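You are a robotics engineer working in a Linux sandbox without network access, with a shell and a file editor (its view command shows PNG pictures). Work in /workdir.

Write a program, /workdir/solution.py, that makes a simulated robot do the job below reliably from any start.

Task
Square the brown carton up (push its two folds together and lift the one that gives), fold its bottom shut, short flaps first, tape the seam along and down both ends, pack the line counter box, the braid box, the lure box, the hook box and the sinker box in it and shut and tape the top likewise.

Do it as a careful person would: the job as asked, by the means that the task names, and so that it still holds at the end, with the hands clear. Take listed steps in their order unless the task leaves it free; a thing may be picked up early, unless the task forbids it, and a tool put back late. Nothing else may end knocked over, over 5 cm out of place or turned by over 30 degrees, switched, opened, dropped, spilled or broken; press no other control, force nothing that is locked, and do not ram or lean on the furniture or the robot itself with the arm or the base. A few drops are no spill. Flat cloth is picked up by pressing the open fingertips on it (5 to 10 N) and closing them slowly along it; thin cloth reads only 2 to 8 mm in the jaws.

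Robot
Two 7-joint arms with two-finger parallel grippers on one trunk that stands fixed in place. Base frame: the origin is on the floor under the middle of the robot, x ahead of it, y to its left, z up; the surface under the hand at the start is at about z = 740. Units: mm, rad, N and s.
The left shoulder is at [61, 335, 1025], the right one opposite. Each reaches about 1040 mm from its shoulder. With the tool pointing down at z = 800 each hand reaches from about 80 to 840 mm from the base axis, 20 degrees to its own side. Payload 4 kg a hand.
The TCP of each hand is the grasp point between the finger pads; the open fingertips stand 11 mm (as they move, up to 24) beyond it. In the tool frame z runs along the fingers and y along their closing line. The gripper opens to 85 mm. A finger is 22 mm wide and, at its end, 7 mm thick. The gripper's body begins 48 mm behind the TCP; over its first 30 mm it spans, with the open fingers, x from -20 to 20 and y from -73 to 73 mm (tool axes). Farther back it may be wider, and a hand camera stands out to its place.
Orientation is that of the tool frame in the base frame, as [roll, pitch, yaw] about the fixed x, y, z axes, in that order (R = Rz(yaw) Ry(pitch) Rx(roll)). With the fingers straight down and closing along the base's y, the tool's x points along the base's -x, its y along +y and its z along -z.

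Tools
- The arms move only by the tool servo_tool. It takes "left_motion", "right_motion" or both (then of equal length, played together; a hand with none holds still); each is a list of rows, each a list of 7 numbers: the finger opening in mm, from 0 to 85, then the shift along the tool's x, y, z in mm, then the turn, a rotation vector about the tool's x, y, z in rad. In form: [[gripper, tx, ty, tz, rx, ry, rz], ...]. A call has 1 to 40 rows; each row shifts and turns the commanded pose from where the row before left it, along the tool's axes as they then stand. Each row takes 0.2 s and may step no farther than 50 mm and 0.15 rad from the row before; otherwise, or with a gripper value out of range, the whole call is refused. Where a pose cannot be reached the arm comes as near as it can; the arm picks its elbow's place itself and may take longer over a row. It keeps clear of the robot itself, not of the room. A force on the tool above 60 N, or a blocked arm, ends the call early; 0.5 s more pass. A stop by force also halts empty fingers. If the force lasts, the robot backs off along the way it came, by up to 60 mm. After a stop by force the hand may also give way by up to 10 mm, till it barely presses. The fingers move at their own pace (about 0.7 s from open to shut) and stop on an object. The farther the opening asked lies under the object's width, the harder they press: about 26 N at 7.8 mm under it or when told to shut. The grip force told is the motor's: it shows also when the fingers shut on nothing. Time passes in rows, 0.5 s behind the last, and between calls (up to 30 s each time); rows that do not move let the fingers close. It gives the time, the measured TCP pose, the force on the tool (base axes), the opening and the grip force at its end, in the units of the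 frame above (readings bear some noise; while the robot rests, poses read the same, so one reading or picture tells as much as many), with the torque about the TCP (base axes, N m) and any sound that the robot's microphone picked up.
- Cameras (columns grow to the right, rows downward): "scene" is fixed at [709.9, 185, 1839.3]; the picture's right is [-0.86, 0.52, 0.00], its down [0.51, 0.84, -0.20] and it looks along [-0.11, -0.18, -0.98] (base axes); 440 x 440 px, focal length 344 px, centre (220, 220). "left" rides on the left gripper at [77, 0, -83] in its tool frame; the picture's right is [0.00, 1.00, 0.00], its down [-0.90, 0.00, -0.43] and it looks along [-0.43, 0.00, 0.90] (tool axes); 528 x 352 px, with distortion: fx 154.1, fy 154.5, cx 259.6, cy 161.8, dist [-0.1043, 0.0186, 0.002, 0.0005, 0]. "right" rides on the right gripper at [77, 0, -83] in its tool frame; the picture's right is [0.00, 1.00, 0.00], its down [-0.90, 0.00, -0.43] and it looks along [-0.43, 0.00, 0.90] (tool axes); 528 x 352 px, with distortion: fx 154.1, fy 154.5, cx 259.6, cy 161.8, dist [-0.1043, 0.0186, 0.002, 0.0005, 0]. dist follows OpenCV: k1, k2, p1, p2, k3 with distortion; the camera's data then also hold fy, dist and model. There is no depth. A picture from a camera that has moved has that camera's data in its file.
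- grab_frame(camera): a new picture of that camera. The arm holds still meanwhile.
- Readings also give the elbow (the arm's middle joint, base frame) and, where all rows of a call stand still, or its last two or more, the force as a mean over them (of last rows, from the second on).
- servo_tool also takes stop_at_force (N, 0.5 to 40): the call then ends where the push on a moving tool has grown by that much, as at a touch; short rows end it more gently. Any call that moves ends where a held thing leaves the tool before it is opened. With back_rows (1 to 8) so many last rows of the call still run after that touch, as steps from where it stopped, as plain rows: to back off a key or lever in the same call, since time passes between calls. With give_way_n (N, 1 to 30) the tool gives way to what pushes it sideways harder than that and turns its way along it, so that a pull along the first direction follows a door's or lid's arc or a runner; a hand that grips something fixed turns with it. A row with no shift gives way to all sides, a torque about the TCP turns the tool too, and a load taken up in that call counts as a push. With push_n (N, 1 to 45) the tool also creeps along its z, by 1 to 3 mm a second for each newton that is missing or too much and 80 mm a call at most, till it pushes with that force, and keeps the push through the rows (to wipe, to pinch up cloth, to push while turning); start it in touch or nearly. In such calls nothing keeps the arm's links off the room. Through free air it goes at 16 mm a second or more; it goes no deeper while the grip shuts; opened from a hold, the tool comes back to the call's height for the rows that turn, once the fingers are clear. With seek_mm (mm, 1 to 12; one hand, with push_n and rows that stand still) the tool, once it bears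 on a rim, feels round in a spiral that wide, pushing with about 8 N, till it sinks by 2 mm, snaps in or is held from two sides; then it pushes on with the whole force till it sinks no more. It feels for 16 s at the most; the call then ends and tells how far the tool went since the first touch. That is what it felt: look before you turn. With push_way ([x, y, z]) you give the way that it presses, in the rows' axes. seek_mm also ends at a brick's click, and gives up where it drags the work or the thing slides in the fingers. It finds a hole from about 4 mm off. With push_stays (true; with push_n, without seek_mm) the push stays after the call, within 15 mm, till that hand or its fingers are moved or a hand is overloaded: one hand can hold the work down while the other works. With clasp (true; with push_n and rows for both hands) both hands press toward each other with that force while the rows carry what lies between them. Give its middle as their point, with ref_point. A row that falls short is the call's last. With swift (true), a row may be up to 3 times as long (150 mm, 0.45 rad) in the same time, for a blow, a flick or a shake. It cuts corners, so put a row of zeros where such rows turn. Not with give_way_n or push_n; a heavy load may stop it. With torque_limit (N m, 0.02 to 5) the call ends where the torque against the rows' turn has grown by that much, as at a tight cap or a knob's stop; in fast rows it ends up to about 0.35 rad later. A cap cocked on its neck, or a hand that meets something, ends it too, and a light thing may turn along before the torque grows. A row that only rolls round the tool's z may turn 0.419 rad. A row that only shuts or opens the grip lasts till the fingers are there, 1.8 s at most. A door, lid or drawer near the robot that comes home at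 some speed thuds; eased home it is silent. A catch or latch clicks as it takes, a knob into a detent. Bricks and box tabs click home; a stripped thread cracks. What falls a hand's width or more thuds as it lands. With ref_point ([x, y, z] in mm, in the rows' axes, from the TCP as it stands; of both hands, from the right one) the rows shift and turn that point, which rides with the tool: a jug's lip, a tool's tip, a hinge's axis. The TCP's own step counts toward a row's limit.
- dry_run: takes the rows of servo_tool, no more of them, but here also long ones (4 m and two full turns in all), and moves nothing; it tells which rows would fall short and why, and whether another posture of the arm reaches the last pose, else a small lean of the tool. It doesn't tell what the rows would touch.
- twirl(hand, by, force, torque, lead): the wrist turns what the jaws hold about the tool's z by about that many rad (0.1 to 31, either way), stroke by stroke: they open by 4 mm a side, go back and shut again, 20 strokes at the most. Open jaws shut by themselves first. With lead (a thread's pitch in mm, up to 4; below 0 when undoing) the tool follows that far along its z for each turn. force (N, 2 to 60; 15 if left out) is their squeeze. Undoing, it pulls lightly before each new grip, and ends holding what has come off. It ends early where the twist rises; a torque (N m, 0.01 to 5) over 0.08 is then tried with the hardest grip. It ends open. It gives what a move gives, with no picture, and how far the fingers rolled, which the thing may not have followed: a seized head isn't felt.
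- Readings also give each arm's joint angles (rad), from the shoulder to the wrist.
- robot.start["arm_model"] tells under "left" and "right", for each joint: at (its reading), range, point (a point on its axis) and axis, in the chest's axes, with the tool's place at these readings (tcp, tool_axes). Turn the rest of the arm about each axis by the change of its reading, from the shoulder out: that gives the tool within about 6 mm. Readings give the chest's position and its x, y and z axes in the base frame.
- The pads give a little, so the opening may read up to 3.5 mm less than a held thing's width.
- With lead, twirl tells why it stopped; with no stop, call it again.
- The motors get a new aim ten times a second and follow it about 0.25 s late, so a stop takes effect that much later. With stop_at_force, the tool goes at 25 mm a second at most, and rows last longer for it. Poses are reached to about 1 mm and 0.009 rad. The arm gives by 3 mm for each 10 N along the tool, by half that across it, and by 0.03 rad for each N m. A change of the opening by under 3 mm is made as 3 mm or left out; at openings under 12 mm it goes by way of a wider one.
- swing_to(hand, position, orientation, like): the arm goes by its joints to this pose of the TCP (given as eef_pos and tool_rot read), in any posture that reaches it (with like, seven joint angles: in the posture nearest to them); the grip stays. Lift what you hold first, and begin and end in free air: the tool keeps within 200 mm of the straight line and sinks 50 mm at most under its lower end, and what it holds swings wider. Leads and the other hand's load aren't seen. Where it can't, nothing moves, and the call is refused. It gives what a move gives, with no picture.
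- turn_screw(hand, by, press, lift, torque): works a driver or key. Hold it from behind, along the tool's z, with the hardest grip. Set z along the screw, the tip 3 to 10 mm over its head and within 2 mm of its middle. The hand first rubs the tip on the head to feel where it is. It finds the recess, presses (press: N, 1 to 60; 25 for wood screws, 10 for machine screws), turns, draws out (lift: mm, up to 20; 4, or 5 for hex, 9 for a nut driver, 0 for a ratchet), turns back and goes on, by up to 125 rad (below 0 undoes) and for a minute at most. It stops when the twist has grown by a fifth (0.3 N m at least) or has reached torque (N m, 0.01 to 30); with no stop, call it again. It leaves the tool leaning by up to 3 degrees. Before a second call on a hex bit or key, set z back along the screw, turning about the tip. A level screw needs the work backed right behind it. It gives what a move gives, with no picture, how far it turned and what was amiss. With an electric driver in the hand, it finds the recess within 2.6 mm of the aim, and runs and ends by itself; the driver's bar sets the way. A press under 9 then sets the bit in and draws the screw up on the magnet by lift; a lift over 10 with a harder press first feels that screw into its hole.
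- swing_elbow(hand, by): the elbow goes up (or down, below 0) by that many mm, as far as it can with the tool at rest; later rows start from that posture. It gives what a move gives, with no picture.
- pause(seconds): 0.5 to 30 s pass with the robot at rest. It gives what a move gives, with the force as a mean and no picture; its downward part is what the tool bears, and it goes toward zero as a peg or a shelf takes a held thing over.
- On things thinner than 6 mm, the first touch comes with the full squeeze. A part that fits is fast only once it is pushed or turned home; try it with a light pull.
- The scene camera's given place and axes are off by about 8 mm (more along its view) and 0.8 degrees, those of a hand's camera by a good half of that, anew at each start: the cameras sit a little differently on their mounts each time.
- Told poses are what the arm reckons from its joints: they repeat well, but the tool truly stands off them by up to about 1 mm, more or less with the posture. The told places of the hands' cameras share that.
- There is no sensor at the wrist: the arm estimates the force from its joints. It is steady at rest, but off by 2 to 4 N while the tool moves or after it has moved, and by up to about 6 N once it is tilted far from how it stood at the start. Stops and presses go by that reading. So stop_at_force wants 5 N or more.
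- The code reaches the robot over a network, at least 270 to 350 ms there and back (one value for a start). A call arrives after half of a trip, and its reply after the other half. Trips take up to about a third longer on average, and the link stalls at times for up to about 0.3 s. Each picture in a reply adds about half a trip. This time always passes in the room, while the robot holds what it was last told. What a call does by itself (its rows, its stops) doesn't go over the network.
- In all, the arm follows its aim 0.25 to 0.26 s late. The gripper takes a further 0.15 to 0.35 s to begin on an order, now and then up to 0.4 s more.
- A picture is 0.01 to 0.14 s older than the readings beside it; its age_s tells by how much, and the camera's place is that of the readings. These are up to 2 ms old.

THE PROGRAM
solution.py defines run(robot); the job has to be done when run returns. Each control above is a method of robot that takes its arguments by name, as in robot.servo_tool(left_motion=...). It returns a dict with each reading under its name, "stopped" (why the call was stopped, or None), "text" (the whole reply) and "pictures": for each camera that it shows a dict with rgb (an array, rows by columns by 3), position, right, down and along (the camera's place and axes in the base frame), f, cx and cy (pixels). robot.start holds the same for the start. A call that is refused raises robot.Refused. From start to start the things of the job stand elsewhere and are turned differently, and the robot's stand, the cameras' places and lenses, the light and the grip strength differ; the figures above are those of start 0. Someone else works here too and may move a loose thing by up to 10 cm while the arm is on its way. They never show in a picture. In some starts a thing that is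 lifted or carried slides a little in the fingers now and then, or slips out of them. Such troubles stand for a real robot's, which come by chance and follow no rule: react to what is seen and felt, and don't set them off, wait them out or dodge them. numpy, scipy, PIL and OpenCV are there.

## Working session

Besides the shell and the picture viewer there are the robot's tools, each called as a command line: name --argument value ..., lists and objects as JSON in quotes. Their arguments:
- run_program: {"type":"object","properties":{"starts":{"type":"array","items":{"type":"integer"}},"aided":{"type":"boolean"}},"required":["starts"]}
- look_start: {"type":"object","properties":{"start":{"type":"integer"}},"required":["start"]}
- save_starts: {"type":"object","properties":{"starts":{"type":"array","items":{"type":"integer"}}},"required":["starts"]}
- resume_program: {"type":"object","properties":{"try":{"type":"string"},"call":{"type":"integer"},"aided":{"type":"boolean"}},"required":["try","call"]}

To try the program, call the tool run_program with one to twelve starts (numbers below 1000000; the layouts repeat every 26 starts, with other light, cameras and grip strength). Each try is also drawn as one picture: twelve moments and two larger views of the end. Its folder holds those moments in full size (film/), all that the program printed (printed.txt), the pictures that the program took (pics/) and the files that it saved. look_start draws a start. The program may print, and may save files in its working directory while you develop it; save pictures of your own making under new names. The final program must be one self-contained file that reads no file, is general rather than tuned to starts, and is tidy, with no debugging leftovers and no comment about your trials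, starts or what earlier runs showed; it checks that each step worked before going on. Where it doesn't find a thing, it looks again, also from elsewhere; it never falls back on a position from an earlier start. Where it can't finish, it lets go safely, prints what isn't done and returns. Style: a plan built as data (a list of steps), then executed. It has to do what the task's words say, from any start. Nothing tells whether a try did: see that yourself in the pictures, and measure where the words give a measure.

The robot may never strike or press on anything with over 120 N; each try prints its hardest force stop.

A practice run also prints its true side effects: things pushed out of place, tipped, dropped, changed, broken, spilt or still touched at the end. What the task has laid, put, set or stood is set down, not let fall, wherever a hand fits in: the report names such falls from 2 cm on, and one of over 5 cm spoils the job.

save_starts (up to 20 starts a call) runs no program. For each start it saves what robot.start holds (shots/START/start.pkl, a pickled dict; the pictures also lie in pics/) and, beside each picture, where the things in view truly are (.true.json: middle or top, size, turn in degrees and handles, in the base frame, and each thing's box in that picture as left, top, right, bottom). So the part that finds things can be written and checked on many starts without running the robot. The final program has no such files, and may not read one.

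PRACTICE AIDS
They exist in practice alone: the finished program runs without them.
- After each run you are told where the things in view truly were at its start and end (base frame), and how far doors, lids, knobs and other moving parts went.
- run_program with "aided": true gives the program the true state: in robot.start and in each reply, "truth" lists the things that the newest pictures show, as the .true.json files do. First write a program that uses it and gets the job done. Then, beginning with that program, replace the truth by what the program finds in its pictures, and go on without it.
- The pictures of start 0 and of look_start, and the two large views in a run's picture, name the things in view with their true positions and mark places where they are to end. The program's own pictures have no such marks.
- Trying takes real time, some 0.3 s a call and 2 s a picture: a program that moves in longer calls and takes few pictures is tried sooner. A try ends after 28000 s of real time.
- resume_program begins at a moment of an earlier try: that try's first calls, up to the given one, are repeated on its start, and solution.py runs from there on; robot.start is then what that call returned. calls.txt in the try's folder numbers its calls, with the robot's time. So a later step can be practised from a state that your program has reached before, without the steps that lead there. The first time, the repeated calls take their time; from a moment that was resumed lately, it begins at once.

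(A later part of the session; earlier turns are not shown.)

```bash
cd /workdir; wc -l src/*; cat src/10_geometry* src/20_arms*
```

```text
  133 src/10_geometry.py
  344 src/20_arms.py
  119 src/30_things.py
  275 src/40_sight.py
  222 src/50_job.py
  197 src/60_square.py
  404 src/70_shut.py
  161 src/80_pack.py
   54 src/90_plan.py
 1909 total
"""Square a flat carton, shut and tape its bottom, pack five boxes and shut and tape its top.

Lengths are in mm, angles in degrees unless they are joint angles, and poses are 4 x 4
matrices in the base frame.  The job is the list PLAN at the end of this file.
"""
import itertools
import re

import cv2
import numpy as np
from scipy.spatial.transform import Rotation

HANDS = ('left', 'right')
SIDE = {'left': 1, 'right': -1}
OTHER = {'left': 'right', 'right': 'left'}
TABLE = 740.0
X, Y, Z = np.eye(3)


class Trouble(Exception):
    """A step could not be done."""


class Lost(Trouble):
    """What a hand held has slipped out of it."""


# ---------------------------------------------------------------- geometry

def vec(*values):
    return np.array(values, float)


def unit(v):
    return np.asarray(v, float) / np.linalg.norm(v)


def sin(degrees):
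    return np.sin(np.radians(degrees))


def cos(degrees):
    return np.cos(np.radians(degrees))


def from_rotvec(v):
    return cv2.Rodrigues(np.asarray(v, float))[0]


def to_rotvec(R):
    return Rotation.from_matrix(R).as_rotvec()


def turn(axis, degrees):
    return from_rotvec(axis * np.radians(degrees))


def frame(z, x):
    """The rotation whose z axis is z and whose x axis is as near to x as it can be."""
    z = unit(z)
    x = unit(x - z * (x @ z))
    return np.column_stack([x, np.cross(z, x), z])


def pose(place=(0, 0, 0), rotation=np.eye(3)):
    M = np.eye(4)
    M[:3, :3], M[:3, 3] = rotation, place
    return M


def upright(x, y, z, yaw):
    return pose((x, y, z), turn(Z, yaw))


def yaw_of(M):
    return np.degrees(np.arctan2(M[1, 0], M[0, 0]))


def inverse(M):
    return pose(-M[:3, :3].T @ M[:3, 3], M[:3, :3].T)


def apply(M, points):
    return np.asarray(points, float) @ M[:3, :3].T + M[:3, 3]


def raised(M, height):
    return pose(M[:3, 3] + height * Z, M[:3, :3])


def between(A, B, share):
    step = to_rotvec(A[:3, :3].T @ B[:3, :3])
    return pose(A[:3, 3] + share * (B[:3, 3] - A[:3, 3]), A[:3, :3] @ from_rotvec(share * step))


def apart(A, B):
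    """Distance and angle between two poses."""
    angle = np.linalg.norm(to_rotvec(A[:3, :3].T @ B[:3, :3]))
    return np.linalg.norm(B[:3, 3] - A[:3, 3]), np.degrees(angle)


def in_steps(A, B, shift, angle):
    """How many steps of at most this shift and angle lead from A to B."""
    distance, turned = apart(A, B)
    return int(max(1, np.ceil(max(distance / shift, turned / angle) - 1e-6)))


def block(M, x, y, z):
    """A cuboid that spans these ranges in the frame M, as its middle's pose and half sizes."""
    low, high = np.array([x, y, z], float).T
    return M @ pose((low + high) / 2), np.abs(high - low) / 2


def rod(a, b, radius):
    M = pose(a, frame(b - a, vec(0.1, 0.2, 1)))
    return block(M, (-radius, radius), (-radius, radius), (0, np.linalg.norm(b - a) + radius / 2))


def distances(points, blocks):
    """Each point's distance from the nearest block, below 0 inside one."""
    nearest = np.full(len(points), 999.0)
    for M, half in blocks:
        out = np.abs((points - M[:3, 3]) @ M[:3, :3]) - half
        nearest = np.minimum(nearest, np.linalg.norm(np.maximum(out, 0), axis=1) + np.minimum(out.max(1), 0))
    return nearest


def outline(blocks, count=7):
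    """Points along the edges of blocks."""
    steps = np.linspace(-1, 1, count)
    edges = np.array([np.roll((t, a, b), k) for t in steps for a in (-1, 1) for b in (-1, 1) for k in range(3)])
    return np.concatenate([apply(M, edges * half) for M, half in blocks] + [np.empty((0, 3))])


# ---------------------------------------------------------------- the arms

WRIST = 309.5                 # from the wrist's centre to the TCP
LENS = vec(77, 0, -83)        # the hand camera in the tool frame
DOWN = frame(-Z, X)


def tip(opening):
    """How far the fingertips stand beyond the TCP."""
    return 24 - 57 * (1 - np.sqrt(1 - (opening / 114 - 0.11) ** 2))


def wrist(M):
    return M[:3, 3] - WRIST * M[:3, 2]


def hand_at(place, rotation, point):
    """The tool pose that brings this point of the hand to a place."""
    return pose(place - rotation @ np.asarray(point, float), rotation)


def hand_on(place, normal, rotation, opening=0):
    """The tool pose in which the fingertips' nearest edge touches a surface."""
    stand_off = 11 * abs(normal @ rotation[:, 0]) + (opening / 2 + 7) * abs(normal @ rotation[:, 1])
    return hand_at(place + stand_off * normal, rotation, (0, 0, tip(opening)))


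def camera_at(place, target, up=Z):
    return hand_at(place, frame(target - place, up), LENS)


def hand_points(opening):
    """Points on the hand's outline in the tool frame."""
    half, end = opening / 2, tip(opening)
    lower, upper = min(half + 33, 73), 63 + opening / 9
    profile = np.array([(11, half, end), (11, half + 7, end), (11, half + 9, -12), (18, half + 12, -18),
                        (18, lower, -21), (18, upper, -78)])
    finger = [*np.linspace(profile[:-1], profile[1:], 4).reshape(-1, 3), (20, 15, -48)]
    fittings = [(88, 13, -82), (99, 13, -100), (-56, 22, -80), (-56, 22, -116), (84, 47, -140), (84, 47, -162)]
    return np.array([(sx * x, sy * y, z) for x, y, z in finger for sx in (1, -1) for sy in (1, -1)]
                    + [(x, sy * y, z) for x, y, z in fittings for sy in (1, -1)]
                    + [(39 * cos(a), 39 * sin(a), -s) for s in range(100, 290, 20) for a in range(0, 360, 45)], float)


class Chain:
    """Kinematics of one arm."""

    def __init__(self, start, hand):
        model = start['arm_model'][hand]
        chest = pose(start['chest position'], np.array(start['chest axes']).T)
        self.zero = np.array(model['at'])
        self.low, self.high = np.array(model['range']).T
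        self.points = apply(chest, model['point'])
        self.axes = np.array([chest[:3, :3] @ unit(axis) for axis in model['axis']])
        x, _, z = np.array(model['tool_axes'])
        self.tool = chest @ pose(model['tcp'], frame(z, x))
        self.shoulder = self.points[1]

    def forward(self, q):
        """The tool's pose, and each joint's place and axis."""
        R, shift = np.eye(3), np.zeros(3)
        points, axes = np.empty((7, 3)), np.empty((7, 3))
        for i in range(7):
            points[i], axes[i] = R @ self.points[i] + shift, R @ self.axes[i]
            R = R @ from_rotvec(self.axes[i] * (q[i] - self.zero[i]))
            shift = points[i] - R @ self.points[i]
        return pose(shift, R) @ self.tool, points, axes

    def solve(self, goal, q, rounds, centring=0.0):
        """Joint angles near q that reach the goal, or None."""
        low, high = self.low + 0.03, self.high - 0.03
        for k in range(rounds):
            M, points, axes = self.forward(q)
            error = np.r_[(goal[:3, 3] - M[:3, 3]) / 300, to_rotvec(goal[:3, :3] @ M[:3, :3].T)]
            if np.linalg.norm(error) < 1e-3 and (k > 8 or not centring):
                break
            J = np.vstack([np.cross(axes, M[:3, 3] - points).T / 300, axes.T])
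            pull = -centring * ((2 * q - low - high) / (high - low)) ** 5 * (np.arange(7) != 3)
            for _ in range(2):
                step = pull + J.T @ np.linalg.solve(J @ J.T + 1e-3 * np.eye(6), error - J @ pull)
                stuck = ((q >= high) & (step > 0)) | ((q <= low) & (step < 0))
                if not stuck.any():
                    break
                J = J * ~stuck
            q = np.clip(q + step * min(1, 0.4 / (np.abs(step).max() + 1e-9)), low, high)
        return q if np.linalg.norm(error) < 7e-3 else None

    def follow(self, path, q):
        """The postures along a path, or None where it leaves the arm's reach."""
        track = [q]
        for A, B in zip(path, path[1:]):
            count = in_steps(A, B, 60, 18)
            for i in range(count):
                q = self.solve(between(A, B, (i + 1) / count), q, 16)
                if q is None:
                    return None
                track.append(q)
        return np.array(track)

    def ease(self, track, taken):
        """A mark for postures: high for joints far from their ends, a bent wrist, an elbow up and out, and a free arm."""
        room = min(np.minimum(track - self.low, self.high - track).min(), 0.15 + np.abs(track[:, 5]).min() / 2)
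        links = np.array([self.links(q) for q in track[::-2]])
        free = distances(links.reshape(-1, 3), taken).min() - 48
        outwards = np.cross(Z, links[:, -1] - self.shoulder) * np.sign(self.shoulder[1])
        elbow_out = ((links[:, 3] - self.shoulder) * outwards).sum(axis=1) / np.linalg.norm(outwards, axis=1)
        return (min(room, 0.35) + min(links[:, 3, 2].min() - 1250, 0) / 1000 + min(elbow_out.min() + 60, 0) / 800
                + min(free - 30, 0) / 150)

    def links(self, q):
        """Points along the arm from the middle of the upper arm to the wrist."""
        joints = self.forward(q)[1]
        return np.vstack([np.linspace(joints[2], joints[3], 4), np.linspace(joints[3], joints[5], 7)])

    def postures(self, path, now, taken=()):
        """Marks and postures at the start of a path from which it can be followed, the best first."""
        seeds = [vec(a, 0.8, -a, 1.2, b, c, d) for a in (-0.5, 0.5) for b, c in ((0, 1), (0, -1), (1.8, 1), (-1.8, 1))
                 for d in (-1.8, 1.8)]
        found = []
        for seed in [now] + seeds:
            q = self.solve(path[0], seed, 60, centring=0.1)
            if q is not None and q[1] > -0.3 and all(np.abs(q - other).max() > 0.3 for _, other in found):
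                track = self.follow(path, q)
                if track is not None:
                    change = 0.07 * np.abs(q - now)[:6].max() + 0.01 * abs(q - now)[6]
                    found.append((self.ease(track, taken) - change, q))
        return sorted(found, key=lambda item: -item[0])

    def legs(self, a, b):
        """The straight way between two postures, in pieces over which the tool keeps near a straight line."""
        if np.abs(b - a).max() < 1e-6:
            return []
        track = np.linspace(a, b, 3 + int(np.abs(b - a).max() / 0.1))
        places = np.array([self.forward(q)[0][:3, 3] for q in track])
        strays = np.linalg.norm(places - np.linspace(places[0], places[-1], len(track)), axis=1).max()
        if strays < 160 and places[:, 2].min() > places[[0, -1], 2].min() - 35:
            return [track]
        return self.legs(a, (a + b) / 2) + self.legs((a + b) / 2, b)

    def spare_reach(self, *poses):
        """How much farther the arm could stretch at the worst of these tool poses."""
        return min(728 - np.linalg.norm(wrist(M) - self.shoulder) for M in poses)


class Arms:
    """Moves the two arms and keeps what they last told."""

    def __init__(self, robot, obstacles):
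        self.robot, self.obstacles = robot, obstacles
        self.chain = {hand: Chain(robot.start, hand) for hand in HANDS}
        self.told = robot.start
        self.aim = {hand: self.pose(hand) for hand in HANDS}
        self.opening = dict.fromkeys(HANDS, 85)
        self.load = dict.fromkeys(HANDS, ())      # blocks in the tool frame of what each hand carries
        self.least_width = dict.fromkeys(HANDS, 0)
        self.heard = ''

    def pose(self, hand):
        return pose(self.told[hand + '_eef_pos'], Rotation.from_euler('xyz', self.told[hand + '_tool_rot']).as_matrix())

    def joints(self, hand):
        return np.array(self.told[hand + '_joint angles'])

    def force(self, hand):
        return np.array(self.told[hand + '_force'])

    def width(self, hand):
        return self.told[hand + '_grip_width']

    def body(self, hand, posture=None):
        """Blocks that hold the arm and its hand, as they stand or in another posture."""
        M, joints, _ = self.chain[hand].forward(self.joints(hand) if posture is None else posture)
        M = self.pose(hand) if posture is None else M
        half = self.width(hand) / 2
        return [rod(joints[1], joints[3], 55), rod(joints[3], joints[5], 50),
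                block(M, (-45, 45), (-45, 45), (-WRIST - 45, -80)), block(M, (-56, 99), (-30, 30), (-162, -85)),
                block(M, (-20, 20), (-72, 72), (-85, -15)),
                block(M, (-11, 11), (half, half + 9), (-15, 22)), block(M, (-11, 11), (-half - 9, -half), (-15, 22))]

    def note(self, reply, **aims):
        """Take in the reply to a call that was to bring hands to these poses.  False if it did not."""
        self.told = reply
        self.heard += ''.join(re.findall(r'heard:(.*)', reply['text']))
        arrived = not reply['stopped'] and 'out of reach' not in reply['text']
        self.aim.update(aims if arrived else {hand: self.pose(hand) for hand in aims})
        for hand in HANDS:
            if self.load[hand] and self.width(hand) < self.least_width[hand]:
                self.load[hand] = ()
                raise Lost('the %s hand has lost what it held' % hand)
        return arrived

    def wait(self, seconds):
        for left in np.arange(seconds, 0, -30):
            self.note(self.robot.pause(seconds=float(min(left, 30))))

    def stopped_idly(self, hands):
        """Whether the last call ended only because a pushing finger lost touch or a joint fell behind."""
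        why = self.told['stopped'] or ''
        unloaded = all(np.linalg.norm(self.force(hand)) < 12 for hand in hands)
        return 'left the tool' in why or ('blocked' in why and unloaded)

    def rows(self, hand, poses):
        steps = [inverse(A) @ B for A, B in zip([self.aim[hand]] + poses, poses)]
        return [[float(v) for v in (self.opening[hand], *S[:3, 3], *to_rotvec(S[:3, :3]))] for S in steps]

    def go(self, speed=150, spin=34, rest=0, guard=None, **ways):
        """Lead the named hands through poses together, at mm/s and degrees/s.  False if it ended early."""
        ways = {hand: way if isinstance(way, list) else [way] for hand, way in ways.items()}
        plan = {hand: [self.aim[hand]] for hand in ways}
        for k in range(max(map(len, ways.values()))):
            legs = {hand: (plan[hand][-1], way[min(k, len(way) - 1)]) for hand, way in ways.items()}
            count = max(in_steps(*leg, speed / 5, spin / 5) for leg in legs.values())
            for hand, leg in legs.items():
                plan[hand] += [between(*leg, (i + 1) / count) for i in range(count)]
        plan = {hand: poses[1:] + poses[-1:] * rest for hand, poses in plan.items()}
        options = {'stop_at_force': guard} if guard else {}
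        stops = 0
        while all(plan.values()):
            reply = self.robot.servo_tool(**{hand + '_motion': self.rows(hand, poses[:40]) for hand, poses in plan.items()},
                                          **options)
            if self.note(reply, **{hand: poses[:40][-1] for hand, poses in plan.items()}):
                plan = {hand: poses[40:] for hand, poses in plan.items()}
            elif stops < 4 and self.stopped_idly(plan):
                stops, row = stops + 1, max(0, int(re.search(r'row (\d+)', reply['stopped']).group(1)) - 1)
                plan = {hand: [between(self.aim[hand], poses[row], s) for s in (0.2, 0.4, 0.6, 0.8)] + poses[row:]
                        for hand, poses in plan.items()}
            else:
                return False
        return True

    def move(self, **how):
        """As go, for a move that has to run to its end."""
        if not self.go(**how):
            raise Trouble('a move ended early (%s)' % (self.told['stopped'] or 'out of reach'))

    def grip(self, **openings):
        self.opening.update(openings)
        self.go(rest=4, **{hand: self.aim[hand] for hand in openings})

    def reaches(self, hand, path):
        """Whether the robot itself can follow a path from its present posture."""
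        poses = [self.aim[hand]] + path
        legs = [i + 1 for i in range(len(path))]
        length = np.cumsum([apart(poses[i - 1], poses[i]) for i in legs], axis=0)
        count = min(40, int(((length[:, 0] < 3900) & (length[:, 1] < 700)).sum()))
        reply = self.robot.dry_run(**{hand + '_motion': self.rows(hand, path[:count])})
        return 'would fall short: row' not in reply['text']

    def clear(self, hand, track):
        """Whether arm, hand and load keep off everything in these postures; near the ends less room will do."""
        other, chain = OTHER[hand], self.chain[hand]
        blocks = self.obstacles() + self.body(other) + [(self.pose(other) @ M, half) for M, half in self.load[other]]
        shape = np.vstack([hand_points(self.opening[hand]), outline(self.load[hand], 4)])
        points = np.array([np.vstack([chain.links(q), apply(chain.forward(q)[0], shape)]) for q in track])
        room = distances(points.reshape(-1, 3), blocks).reshape(len(track), -1)
        room = np.minimum(room[:, :11].min(axis=1) - 48, room[:, 11:].min(axis=1))
        needs = [min(room[end] - 3, room[end] / 2) + np.linalg.norm(points[:, 11] - points[end, 11], axis=1) / 5
                 for end in (0, -1)]
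        return room[-1] > -5 and (room >= np.minimum(np.minimum(*needs), 25)).all()

    def roomy(self, hand, poses):
        """The first of these poses that is within reach and well off everything, or the nearest to that."""
        blocks, shape = self.obstacles() + self.body(OTHER[hand]), hand_points(self.opening[hand])
        return max(poses, key=lambda M: min(self.chain[hand].spare_reach(M), 5,
                                            distances(apply(M, shape), blocks).min() - 25))

    def aloft(self, hand, M, height):
        """A pose raised, and drawn towards the shoulder as far as it takes to stay within reach."""
        chain = self.chain[hand]
        toward = unit((chain.shoulder - M[:3, 3]) * (1, 1, 0))
        poses = [pose(height * Z + back * toward) @ M for back in range(0, 200, 10)]
        return next((M for M in poses if chain.spare_reach(M) > 10), poses[-1])

    def travel(self, hand, path, later=(), others=()):
        """Bring a hand through free air to the start of a path.

        The posture has to suit all of the path.  As far as can be, it also suits the later poses
        and leaves the other arm room for the poses named as others.
        """
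        other = OTHER[hand]
        taken = self.body(other)
        for _, q in self.postures(other, others)[:1] if others else ():
            taken += self.body(other, q) + self.body(other, self.chain[other].follow(others, q)[-1])
        for lift in (0, 130, 130):
            if lift:
                self.glide(hand, [self.aloft(hand, self.aim[hand], lift)], -1)
            if self.glide(hand, path, -1 if self.load[hand] else 0.15, later, taken):
                return
            best = self.postures(hand, path, later, taken)
            if best and best[0][0] < 0.25 and self.glide(hand, path, best[0][0] - 0.05, later, taken):
                return
            for lead in ([], *([self.aloft(hand, path[0], height)] for height in (90, 180))):
                goals = self.postures(hand, lead + path, later, taken) if lead else best
                if self.swing(hand, lead + path, goals) and (not lead or self.glide(hand, path, -1)):
                    return
            if self.glide(hand, path, -1):
                return
        raise Trouble('the %s arm finds no way to %s' % (hand, path[0][:3, 3].round()))

    def postures(self, hand, path, later=(), taken=()):
        """Marks and postures for a path and the later poses, or failing that for the path alone."""
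        chain, now = self.chain[hand], self.joints(hand)
        return later and chain.postures([*path, *later], now, taken) or chain.postures(path, now, taken)

    def glide(self, hand, path, ease, later=(), taken=()):
        """Go to the start of a path in the present posture, if that is good for it."""
        chain, start, goal = self.chain[hand], self.aim[hand], path[0]
        top = max(start[2, 3], goal[2, 3])
        for extra in (None, 0, 50, 100, 170):
            via = [] if extra is None else [self.aloft(hand, M, top + extra - M[2, 3]) for M in (start, goal)]
            lead = chain.follow([start] + via + [goal], self.joints(hand))
            if lead is None or not self.clear(hand, lead):
                continue
            rest = chain.follow([*path, *later], lead[-1])
            if rest is not None and chain.ease(rest, taken) > ease and self.reaches(hand, via + path):
                return self.go(**{hand: via + [goal]}, speed=220, spin=40)
        return False

    def swing(self, hand, path, goals):
        """Go to the start of a path by the joints, into one of these marked postures.

        On the way the arm may be raised by some share towards a pose in which the hand is high above everything.
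        """
        chain, now = self.chain[hand], self.joints(hand)
        for (_, goal), lift in itertools.product(goals[:3], (0, 0.5, 1)):
            high = [q + lift * (vec(0, 0.3, 0, 1.3, 0, 0, 0) - q) * (0, 1, 0, 1, 0, 0, 0) for q in (now, goal)]
            legs = [leg for a, b in zip([now] + high, high + [goal]) for leg in chain.legs(a, b)]
            if not self.clear(hand, np.concatenate(legs)):
                continue
            for leg in legs:
                M = path[0] if leg is legs[-1] else chain.forward(leg[-1])[0]
                try:
                    reply = self.robot.swing_to(hand=hand, position=M[:3, 3].tolist(), like=leg[-1].tolist(),
                                                orientation=Rotation.from_matrix(M[:3, :3]).as_euler('xyz').tolist())
                except self.robot.Refused:
                    break
                if not self.note(reply, **{hand: M}):
                    return False
            else:
                return self.reaches(hand, path)
            if leg is not legs[0]:
                return False
        return False
```

```bash
cd /workdir; cat src/30_things* src/40_sight*
```

```text
# ---------------------------------------------------------------- the things of the job

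class Thing:
    """A shape whose state begins with x, y, z, yaw and two tilts, all taken from its anchor."""
    paint = None              # hue, how far it may differ, and the least vividness and brightness
    label = 0.0               # how far white speaks for it
    colour_weights = (0.4, -0.25)   # of its colour on it and beside it, against its edges
    breadth = 16              # of a patch of its colour
    farthest = 1300           # from the robot's axis
    turns = range(0, 180, 12)  # yaws worth trying

    def __init__(self, name, state, spread):
        self.name, self.state, self.spread = name, vec(*state), vec(*spread)
        self.anchor = np.eye(4)

    def place(self):
        x, y, z, yaw, *tilt = self.state[:6]
        return self.anchor @ upright(x, y, z, yaw) @ pose(rotation=from_rotvec(np.radians([*tilt, 0])))

    def put(self, M):
        """Take it to stand level at this pose."""
        self.anchor, self.state[:6] = np.eye(4), (*M[:3, 3], yaw_of(M), 0, 0)

    def hold(self, M):
        """Take it to be held at this pose."""
        self.anchor, self.state[:6] = M, 0

    def bulk(self):
        return self.blocks()

    def coloured(self):
        return self.blocks()

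    def rings(self):
        """Segments of round edges."""
        return np.empty((0, 2, 3))


class Box(Thing):
    label, farthest = 0.7, 830

    def __init__(self, name, size, paint):
        super().__init__(name, (0, 0, TABLE + size[2] / 2, 0, 0, 0), (20, 20, 0, 20, 0, 0))
        self.size, self.paint = vec(*size), paint

    def blocks(self):
        return [(self.place(), self.size / 2)]


class Gun(Thing):
    """The tape gun on its side: x runs from the handle to the nose, and the origin is in the roll's middle."""
    paint, breadth, turns = (4, 10, 0.6, 165), 24, range(0, 360, 6)
    ROLLER, HEIGHT = vec(105, -59.5, 0), TABLE + 29

    def __init__(self):
        super().__init__('tape gun', (0, 0, self.HEIGHT, 0, 0, 0), (20, 20, 0, 20, 0, 0))

    def blocks(self):
        return [block(self.place(), (-188, -62), (-41, -19), (-16, 16))]

    def coloured(self):
        return self.blocks() + [block(self.place(), (-32, 32), (-32, 32), (22, 24))]

    def bulk(self):
        M = self.place()
        return self.blocks() + [block(M, (-54, 54), (-54, 54), (-29, 26)), block(M, (-62, 118), (-72, -20), (-29, 28))]

    def rings(self):
        around = np.column_stack([cos(np.arange(0, 361, 15)), sin(np.arange(0, 361, 15)), np.zeros(25)])
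        circles = [apply(self.place(), around * radius + 24 * Z) for radius in (37, 54)]
        return np.concatenate([np.stack([points[:-1], points[1:]], axis=1) for points in circles])


class Carton(Thing):
    """The carton: x runs along its long walls and z along its tube.

    After the pose its state holds the angle between the walls, then how far the flaps at +x, +y, -x and -y
    are folded, first the four towards +z.  While it lies, the pose is that of the middle of the flat sheet:
    a point that stays in the lower long wall.
    """
    paint, breadth, turns = (36, 4, 0.55, 40), 80, range(-45, 135, 4)
    colour_weights = (0, -0.1)
    BOARD, FLAP = 4, 76
    LENGTH, WIDTH = 220, 150
    HINGE = (47, 51)          # height of the short and the long flaps' hinges over the middle

    def __init__(self):
        super().__init__('carton', (0, 0, TABLE + 4, 0, 0, 0, 2) + (0,) * 8, (20, 20, 0, 20) + (0,) * 11)
        self.lying = True

    @property
    def angle(self):
        return self.state[6]

    @property
    def flaps(self):
        return self.state[7:11]

    def middle(self):
        if not self.lying:
            return self.place()
        return self.place() @ pose(self.WIDTH / 2 * vec(1 - cos(self.angle), 0, sin(self.angle)), turn(X, -90))

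    def blocks(self):
        K, across = self.middle(), vec(cos(self.angle), sin(self.angle), 0)
        parts = []
        for side in range(4):
            sign, long = (1 if side < 2 else -1), side % 2
            along, out = (X, Y) if long else (across, np.cross(across, Z))
            half = (self.WIDTH, self.LENGTH)[long] / 2
            centre = sign * (self.WIDTH / 2 * across if long else self.LENGTH / 2 * X)
            wall = K @ pose(centre + sign * out * self.BOARD / 2, frame(Z, sign * out))
            parts.append((wall, vec(self.BOARD / 2, half, self.HINGE[long])))
            for up, folded in ((1, self.state[7 + side]), (-1, self.state[11 + side])):
                hinge = wall @ pose(up * self.HINGE[long] * Z, turn(Y, -up * folded))
                parts.append((hinge @ pose(up * self.FLAP / 2 * Z), vec(self.BOARD / 2, half - 2.5, self.FLAP / 2)))
        return parts


# ---------------------------------------------------------------- sight

MOUNT_SPREAD = {'scene': vec(6, 6, 12, 0.6, 0.6, 0.6), 'left': vec(3, 3, 5, 0.4, 0.4, 0.4),
                'right': vec(3, 3, 5, 0.4, 0.4, 0.4)}
EDGES = np.array([[np.roll((end, a, b), k) for end in (-1, 1)] for k in range(3) for a in (-1, 1) for b in (-1, 1)])
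FACES = np.array([np.roll((a, b, side), k) for k in range(3) for side in (-1, 1)
                  for a in (-0.7, 0, 0.7) for b in (-0.7, 0, 0.7)])


def first_hit(origin, ways, blocks):
    """After how many lengths of each way a ray from the origin first meets a block."""
    first = np.full(len(ways), np.inf)
    for M, half in blocks:
        start, step = (origin - M[:3, 3]) @ M[:3, :3], 1 / (ways @ M[:3, :3] + 1e-12)
        a, b = (-half - start) * step, (half - start) * step
        near, far = np.minimum(a, b).max(1), np.maximum(a, b).min(1)
        first = np.where((near < far) & (near > 0), np.minimum(first, near), first)
    return first


def sample(image, pixels, how=cv2.INTER_LINEAR):
    """The image's values at pixels; 0 outside it."""
    flat = np.clip(pixels, -9, 9999).astype(np.float32).reshape(-1, 2)
    padded = np.pad(flat, ((0, 256 - len(flat) % 256), (0, 0))).reshape(-1, 256, 2)
    values = cv2.remap(image, padded, None, how).reshape(padded.size // 2, -1)[:len(flat)]
    return values.reshape(pixels.shape[:-1] + image.shape[2:])


def blur(image, sigma):
    return cv2.GaussianBlur(image.astype(np.float32), (0, 0), sigma)


def wires(thing):
    """All edges of a thing as segments."""
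    return np.concatenate([apply(M, EDGES * half) for M, half in thing.blocks()] + [thing.rings()])


class View:
    """One picture, with the camera's place and the parts that the arms hide."""

    def __init__(self, camera, picture, mounts, arms):
        self.camera, self.mounts = camera, mounts
        self.told = pose(picture['position'], frame(vec(*picture['along']), vec(*picture['right'])))
        self.focus = vec(picture['f'], picture.get('fy', picture['f']))
        self.centre = vec(picture['cx'], picture['cy']) - 0.5
        self.warp = vec(*picture.get('dist', (0,) * 5))
        self.rgb = blur(picture['rgb'], 0.6)
        red, green, blue = logs = np.log(blur(self.rgb, 0.6) + 10).transpose(2, 0, 1)
        self.hue = np.degrees(np.arctan2(3 ** 0.5 * (green - blue), 2 * red - green - blue))
        self.vivid = np.ptp(logs, axis=0)
        tones = self.rgb @ np.float32([[0.33, 1.2, 0], [0.34, -1.2, 1.2], [0.33, 0, -1.2]])
        light = blur(tones[..., 0], 2)[..., None] + 25
        self.slopes = [cv2.Sobel(tones, -1, *way, scale=1 / 8) / light for way in ((1, 0), (0, 1))]
        rows, columns = np.mgrid[:len(red):4, :len(red[0]):4]
        depth = first_hit(self.place()[:3, 3], self.rays(np.dstack([columns, rows]) + 1.5).reshape(-1, 3), arms)
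        depth = cv2.erode(np.minimum(depth, 9999).reshape(rows.shape).astype(np.float32), np.ones((3, 3)))
        self.free = np.pad(depth.repeat(4, 0).repeat(4, 1)[4:len(red) - 4, 4:len(red[0]) - 4], 4)
        self.ridges = None

    def place(self):
        mount = self.mounts[self.camera]
        return self.told @ pose(mount[:3], from_rotvec(np.radians(mount[3:])))

    def bend(self, flat):
        k1, k2, p1, p2, k3 = self.warp
        x, y = flat[..., 0], flat[..., 1]
        r = x * x + y * y
        gain = 1 + r * (k1 + r * (k2 + r * k3)) + 2 * (p1 * y + p2 * x)
        return np.stack([x * gain + p2 * r, y * gain + p1 * r], axis=-1)

    def pixels(self, points):
        seen = apply(inverse(self.place()), points)
        flat = np.clip(seen[..., :2] / np.maximum(seen[..., 2:], 1), -4, 4)
        return self.centre + self.focus * self.bend(flat)

    def rays(self, pixels):
        flat = bent = (pixels - self.centre) / self.focus
        for _ in range(12):
            flat = flat + 0.7 * np.clip(bent - self.bend(flat), -0.3, 0.3)
        ways = np.concatenate([flat, np.ones_like(flat[..., :1])], axis=-1)
        return ways / np.linalg.norm(ways, axis=-1, keepdims=True) @ self.place()[:3, :3].T

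    def shows(self, points, blocks=()):
        """Which points are in the picture and hidden neither by an arm nor by blocks."""
        eye = self.place()[:3, 3]
        ways = points - eye
        before_arms = sample(self.free, self.pixels(points), cv2.INTER_NEAREST) > np.linalg.norm(ways, axis=-1)
        slim = [(M, half - 0.7) for M, half in blocks]
        return before_arms & (first_hit(eye, ways.reshape(-1, 3), slim) > 1).reshape(before_arms.shape)

    def painted(self, paint, label=0.0):
        """How well each pixel fits a colour, from 0 to 1; white counts as much as label says."""
        hue, spread, vivid, bright = paint
        off = (self.hue - hue + 180) % 360 - 180
        fits = np.clip(1.6 - np.abs(off) / spread, 0, 1) * np.clip(5 * self.vivid / vivid - 4, 0, 1)
        fits *= np.clip(3 * self.rgb.max(axis=2) / bright - 2, 0, 1)
        return np.maximum(fits, label * np.clip((self.rgb.min(axis=2) - 125) / 40, 0, 1)).astype(np.float32)

    def ridge_maps(self):
        """For eight directions, how much more an edge shows near each pixel than around it."""
        if self.ridges is None:
            steep = [np.linalg.norm(cos(a) * self.slopes[0] + sin(a) * self.slopes[1], axis=-1)
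                     for a in np.arange(8) * 22.5]
            clear = [np.maximum(steep[k] - steep[k - 4], 0) for k in range(8)]
            clear = [value / (value + 0.05) for value in clear]
            self.ridges = [blur(value, 1.2) - blur(value, 5) for value in clear]
        return self.ridges

    def edge_spots(self, thing, others=(), spacing=5):
        """Spots on the edges of a thing that should show, as numbers of segments and shares of their length."""
        eye, segments, blocks = self.place()[:3, 3], wires(thing), thing.blocks()
        wanted = []
        for M, half in blocks:
            sides = EDGES.mean(axis=1)
            facing = ((sides * apply(inverse(M), eye) > half) & (sides != 0)).sum(axis=1)
            wanted += list((facing == 1) | ((facing == 2) & (half.min() > 3)))
        wanted = np.r_[wanted, np.ones(len(segments) - len(wanted))] * (np.linalg.norm(np.diff(segments, axis=1)[:, 0], axis=1) > 6)
        length = np.linalg.norm(np.diff(self.pixels(segments), axis=1)[:, 0], axis=1)
        counts = (np.minimum(length / spacing + 0.5, 80 / spacing) * wanted).astype(int)
        number = np.repeat(np.arange(len(segments)), counts)
        share = np.concatenate([(np.arange(n) + 0.5) / n for n in counts])
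        shown = self.shows(along(segments, number, share), blocks + list(others))
        return number[shown], share[shown]

    def normals(self, segments, number, share):
        step = self.pixels(along(segments, number, share + 0.01)) - self.pixels(along(segments, number, share))
        return step[:, ::-1] * (1, -1) / (np.linalg.norm(step, axis=1, keepdims=True) + 1e-9)

    def colour_spots(self, thing, others=()):
        """Points that should show a thing's colour, and points just beside it that should not."""
        blocks, eye = thing.coloured(), self.place()[:3, 3]
        inside = np.concatenate([apply(M, FACES * half) for M, half in blocks])
        beside = outline([(M, half + 8) for M, half in blocks], 5)
        beside = beside[np.isinf(first_hit(eye, beside - eye, [(M, half + 5) for M, half in blocks]))]
        return inside[self.shows(inside, blocks + list(others))], beside[self.shows(beside, others)]

    def nearest_edges(self, pixels, normals, reach):
        """Along each normal: how far off the clearest edge within reach is, and how clear, from 0 to 1."""
        offsets = np.arange(-reach - 0.5, reach + 0.6, 0.5)
        spots = (pixels[:, None, None] + offsets[:, None, None] * normals[:, None, None]
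                 + vec(-1.5, 0, 1.5)[:, None] * (normals[:, ::-1] * (1, -1))[:, None, None])
        steep = np.linalg.norm(sum(sample(slope, spots).mean(axis=2) * normals[:, k, None, None]
                                   for k, slope in enumerate(self.slopes)), axis=-1)
        before, here, after = steep[:, :-2], steep[:, 1:-1], steep[:, 2:]
        clear = here ** 2 / (here ** 2 + 0.03 ** 2) * ((here >= before) & (here > after))
        peak = offsets[1:-1] + 0.25 * (after - before) / np.maximum(2 * here - before - after, 1e-9)
        best = np.arange(len(pixels)), np.argmax(clear * here ** 0.3 * np.exp(-(offsets[1:-1] / reach) ** 2), axis=1)
        return np.clip(peak[best], -reach, reach), clear[best]


def along(segments, number, share):
    return segments[number, 0] + share[:, None] * (segments[number, 1] - segments[number, 0])


def search(thing, views, span, step, turns, others=(), angle=3):
    """Shift a thing on a grid, and change one of its angles, to where its edges and its colour show best."""
    line = np.arange(-span, span + 0.1, step)
    grid = np.array([(x, y, 0) for x in line for y in line])
    shifts = (grid @ thing.anchor[:3, :3].T)[:, None]
    colours = [view.painted(thing.paint, thing.label) for view in views]
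    first, best = thing.state.copy(), (-np.inf, None)
    for turned in turns:
        thing.state[angle] = first[angle] + turned
        segments, marks = wires(thing), np.zeros(len(shifts))
        for view, colour in zip(views, colours):
            number, share = view.edge_spots(thing, others, 6)
            normals, points = view.normals(segments, number, share), along(segments, number, share)
            direction = np.round(np.degrees(np.arctan2(normals[:, 1], normals[:, 0])) / 22.5).astype(int) % 8
            pixels = view.pixels(points + shifts)
            marks += sum(sample(ridge, pixels[:, direction == k]).sum(axis=1) for k, ridge in enumerate(view.ridge_maps()))
            for weight, spots in zip(thing.colour_weights, view.colour_spots(thing, others)):
                marks += weight * sample(colour, view.pixels(spots + shifts)).sum(axis=1)
        if marks.max() > best[0]:
            best = marks.max(), thing.state + np.pad(grid[marks.argmax()], (0, len(first) - 3))
    thing.state = best[1]


def refine(things, views, others=(), reaches=(4, 3, 2, 1.5, 1.5), mounts=None):
    """Fit the states of things, and with mounts the cameras' too, to the edges in the pictures."""
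    unknowns = [(thing.state, k, spread) for thing in things for k, spread in enumerate(thing.spread) if spread]
    unknowns += [(mounts[name], k, spread) for name in mounts or () for k, spread in enumerate(MOUNT_SPREAD[name])]
    spreads = np.array([spread for _, _, spread in unknowns])
    expected = np.array([values[k] for values, k, _ in unknowns])
    expected[len(unknowns) - 6 * len(mounts or ()):] = 0
    for reach in reaches:
        sights, aims, weights = [], [], []
        for thing in things:
            segments = wires(thing)
            rest = list(others) + [part for other in things if other is not thing for part in other.blocks()]
            for view in views:
                spots = view.edge_spots(thing, rest)
                normals, pixels = view.normals(segments, *spots), view.pixels(along(segments, *spots))
                offsets, clear = view.nearest_edges(pixels, normals, reach)
                sights.append((thing, view, spots, normals))
                aims.append((pixels * normals).sum(axis=1) + offsets)
                weights.append(clear)

        def across():
            segments = {thing: wires(thing) for thing in things}
            return np.concatenate([(view.pixels(along(segments[thing], *spots)) * normals).sum(axis=1)
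                                   for thing, view, spots, normals in sights])

        now, slopes = across(), []
        for values, k, spread in unknowns:
            values[k] += 0.01 * spread
            slopes.append((across() - now) / 0.01)
            values[k] -= 0.01 * spread
        J, misses, step = np.array(slopes).T, np.concatenate(aims) - now, np.zeros(len(unknowns))
        strayed = (np.array([values[k] for values, k, _ in unknowns]) - expected) / spreads
        for _ in range(5):
            weight = np.concatenate(weights) / (1 + ((misses - J @ step) / (0.3 * reach)) ** 2)
            step = np.linalg.solve(J.T @ (J * weight[:, None]) + np.eye(len(step)), J.T @ (weight * misses) - strayed)
        for (values, k, spread), change in zip(unknowns, step):
            values[k] += change * spread


def agreement(thing, views, others=()):
    """The share of a thing's edges that the pictures bear out, and how much its colour stands out there."""
    segments, edges, colours = wires(thing), [np.zeros(6)], ([np.zeros(2)], [np.zeros(2)])
    for view in views:
        spots = view.edge_spots(thing, others)
        offsets, clear = view.nearest_edges(view.pixels(along(segments, *spots)), view.normals(segments, *spots), 2.5)
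        edges.append(clear * np.exp(-offsets ** 2))
        colour = view.painted(thing.paint, thing.label)
        for values, spots in zip(colours, view.colour_spots(thing, others)):
            values.append(sample(colour, view.pixels(spots)))
    return np.concatenate(edges).mean(), np.concatenate(colours[0]).mean() - np.concatenate(colours[1]).mean()


def patches(thing, views, others=()):
    """Places on the table at which the pictures show most of a thing's colour, the likeliest first."""
    x, y = np.mgrid[150:1250:6.0, -550:750:6.0]
    points = np.dstack([x, y, np.full_like(x, thing.state[2] + 8)])
    shown = [view.shows(points, others) & (np.hypot(x, y) < thing.farthest) for view in views]
    colour = sum(sample(view.painted(thing.paint), view.pixels(points)) * mask for view, mask in zip(views, shown))
    heat = blur(colour / (sum(shown) + 0.5), thing.breadth / 6)
    peaks = (heat == cv2.dilate(heat, np.ones((9, 9)))) & (heat > max(0.02, 0.2 * heat.max()))
    return points[peaks][np.argsort(-heat[peaks])][:5, :2]


def find(thing, views, others=()):
    """Look for a thing all over the table; gives the agreement at the best place."""
    first = thing.state.copy()
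    best = (0, 0), first
    for patch in patches(thing, views, others):
        thing.state = np.r_[patch, first[2], 0, first[4:]]
        search(thing, views, 32 + thing.breadth // 3, 8, thing.turns, others)
        search(thing, views, 9, 3, range(-6, 7, 2), others)
        refine([thing], views, others)
        marks = agreement(thing, views, others)
        if sum(marks) > sum(best[0]):
            best = marks, thing.state
        if marks[0] > 0.55 and marks[1] > 0.45:
            break
    thing.state = best[1]
    return best[0]


def border(view, near, side, lengths, distances_off):
    """Where the wood of the table ends on one side of a place: a frame whose y points off the wood."""
    red, _, blue = np.log(blur(view.rgb, 0.6) + 8).transpose(2, 0, 1)
    warmth, best = np.minimum(red - blue, 0.45), (-1, None)
    off, lengthwise = np.arange(distances_off[0] - 20, distances_off[1] + 20, 2.0), np.arange(*lengths, 6.0)
    for yaw in range(35, 56):
        M = upright(*near, TABLE, yaw)
        points = apply(M, np.dstack([*np.meshgrid(lengthwise, side * off), np.zeros((len(off), len(lengthwise)))]))
        warm, shown = sample(warmth, view.pixels(points)), view.shows(points)
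        drop = sum(np.clip(warm[10 - k:-10 - k] - warm[10 + k:k - 10], -0.2, 0.2) for k in (2, 4, 8))
        shown = shown[2:-18] & shown[18:-2]
        marks = (drop * shown).sum(axis=1) / (shown.sum(axis=1) + 5)
        if marks.max() > best[0]:
            best = marks.max(), M @ upright(0, side * off[10 + marks.argmax()], 0, 90 - 90 * side)
    return best[1]
```

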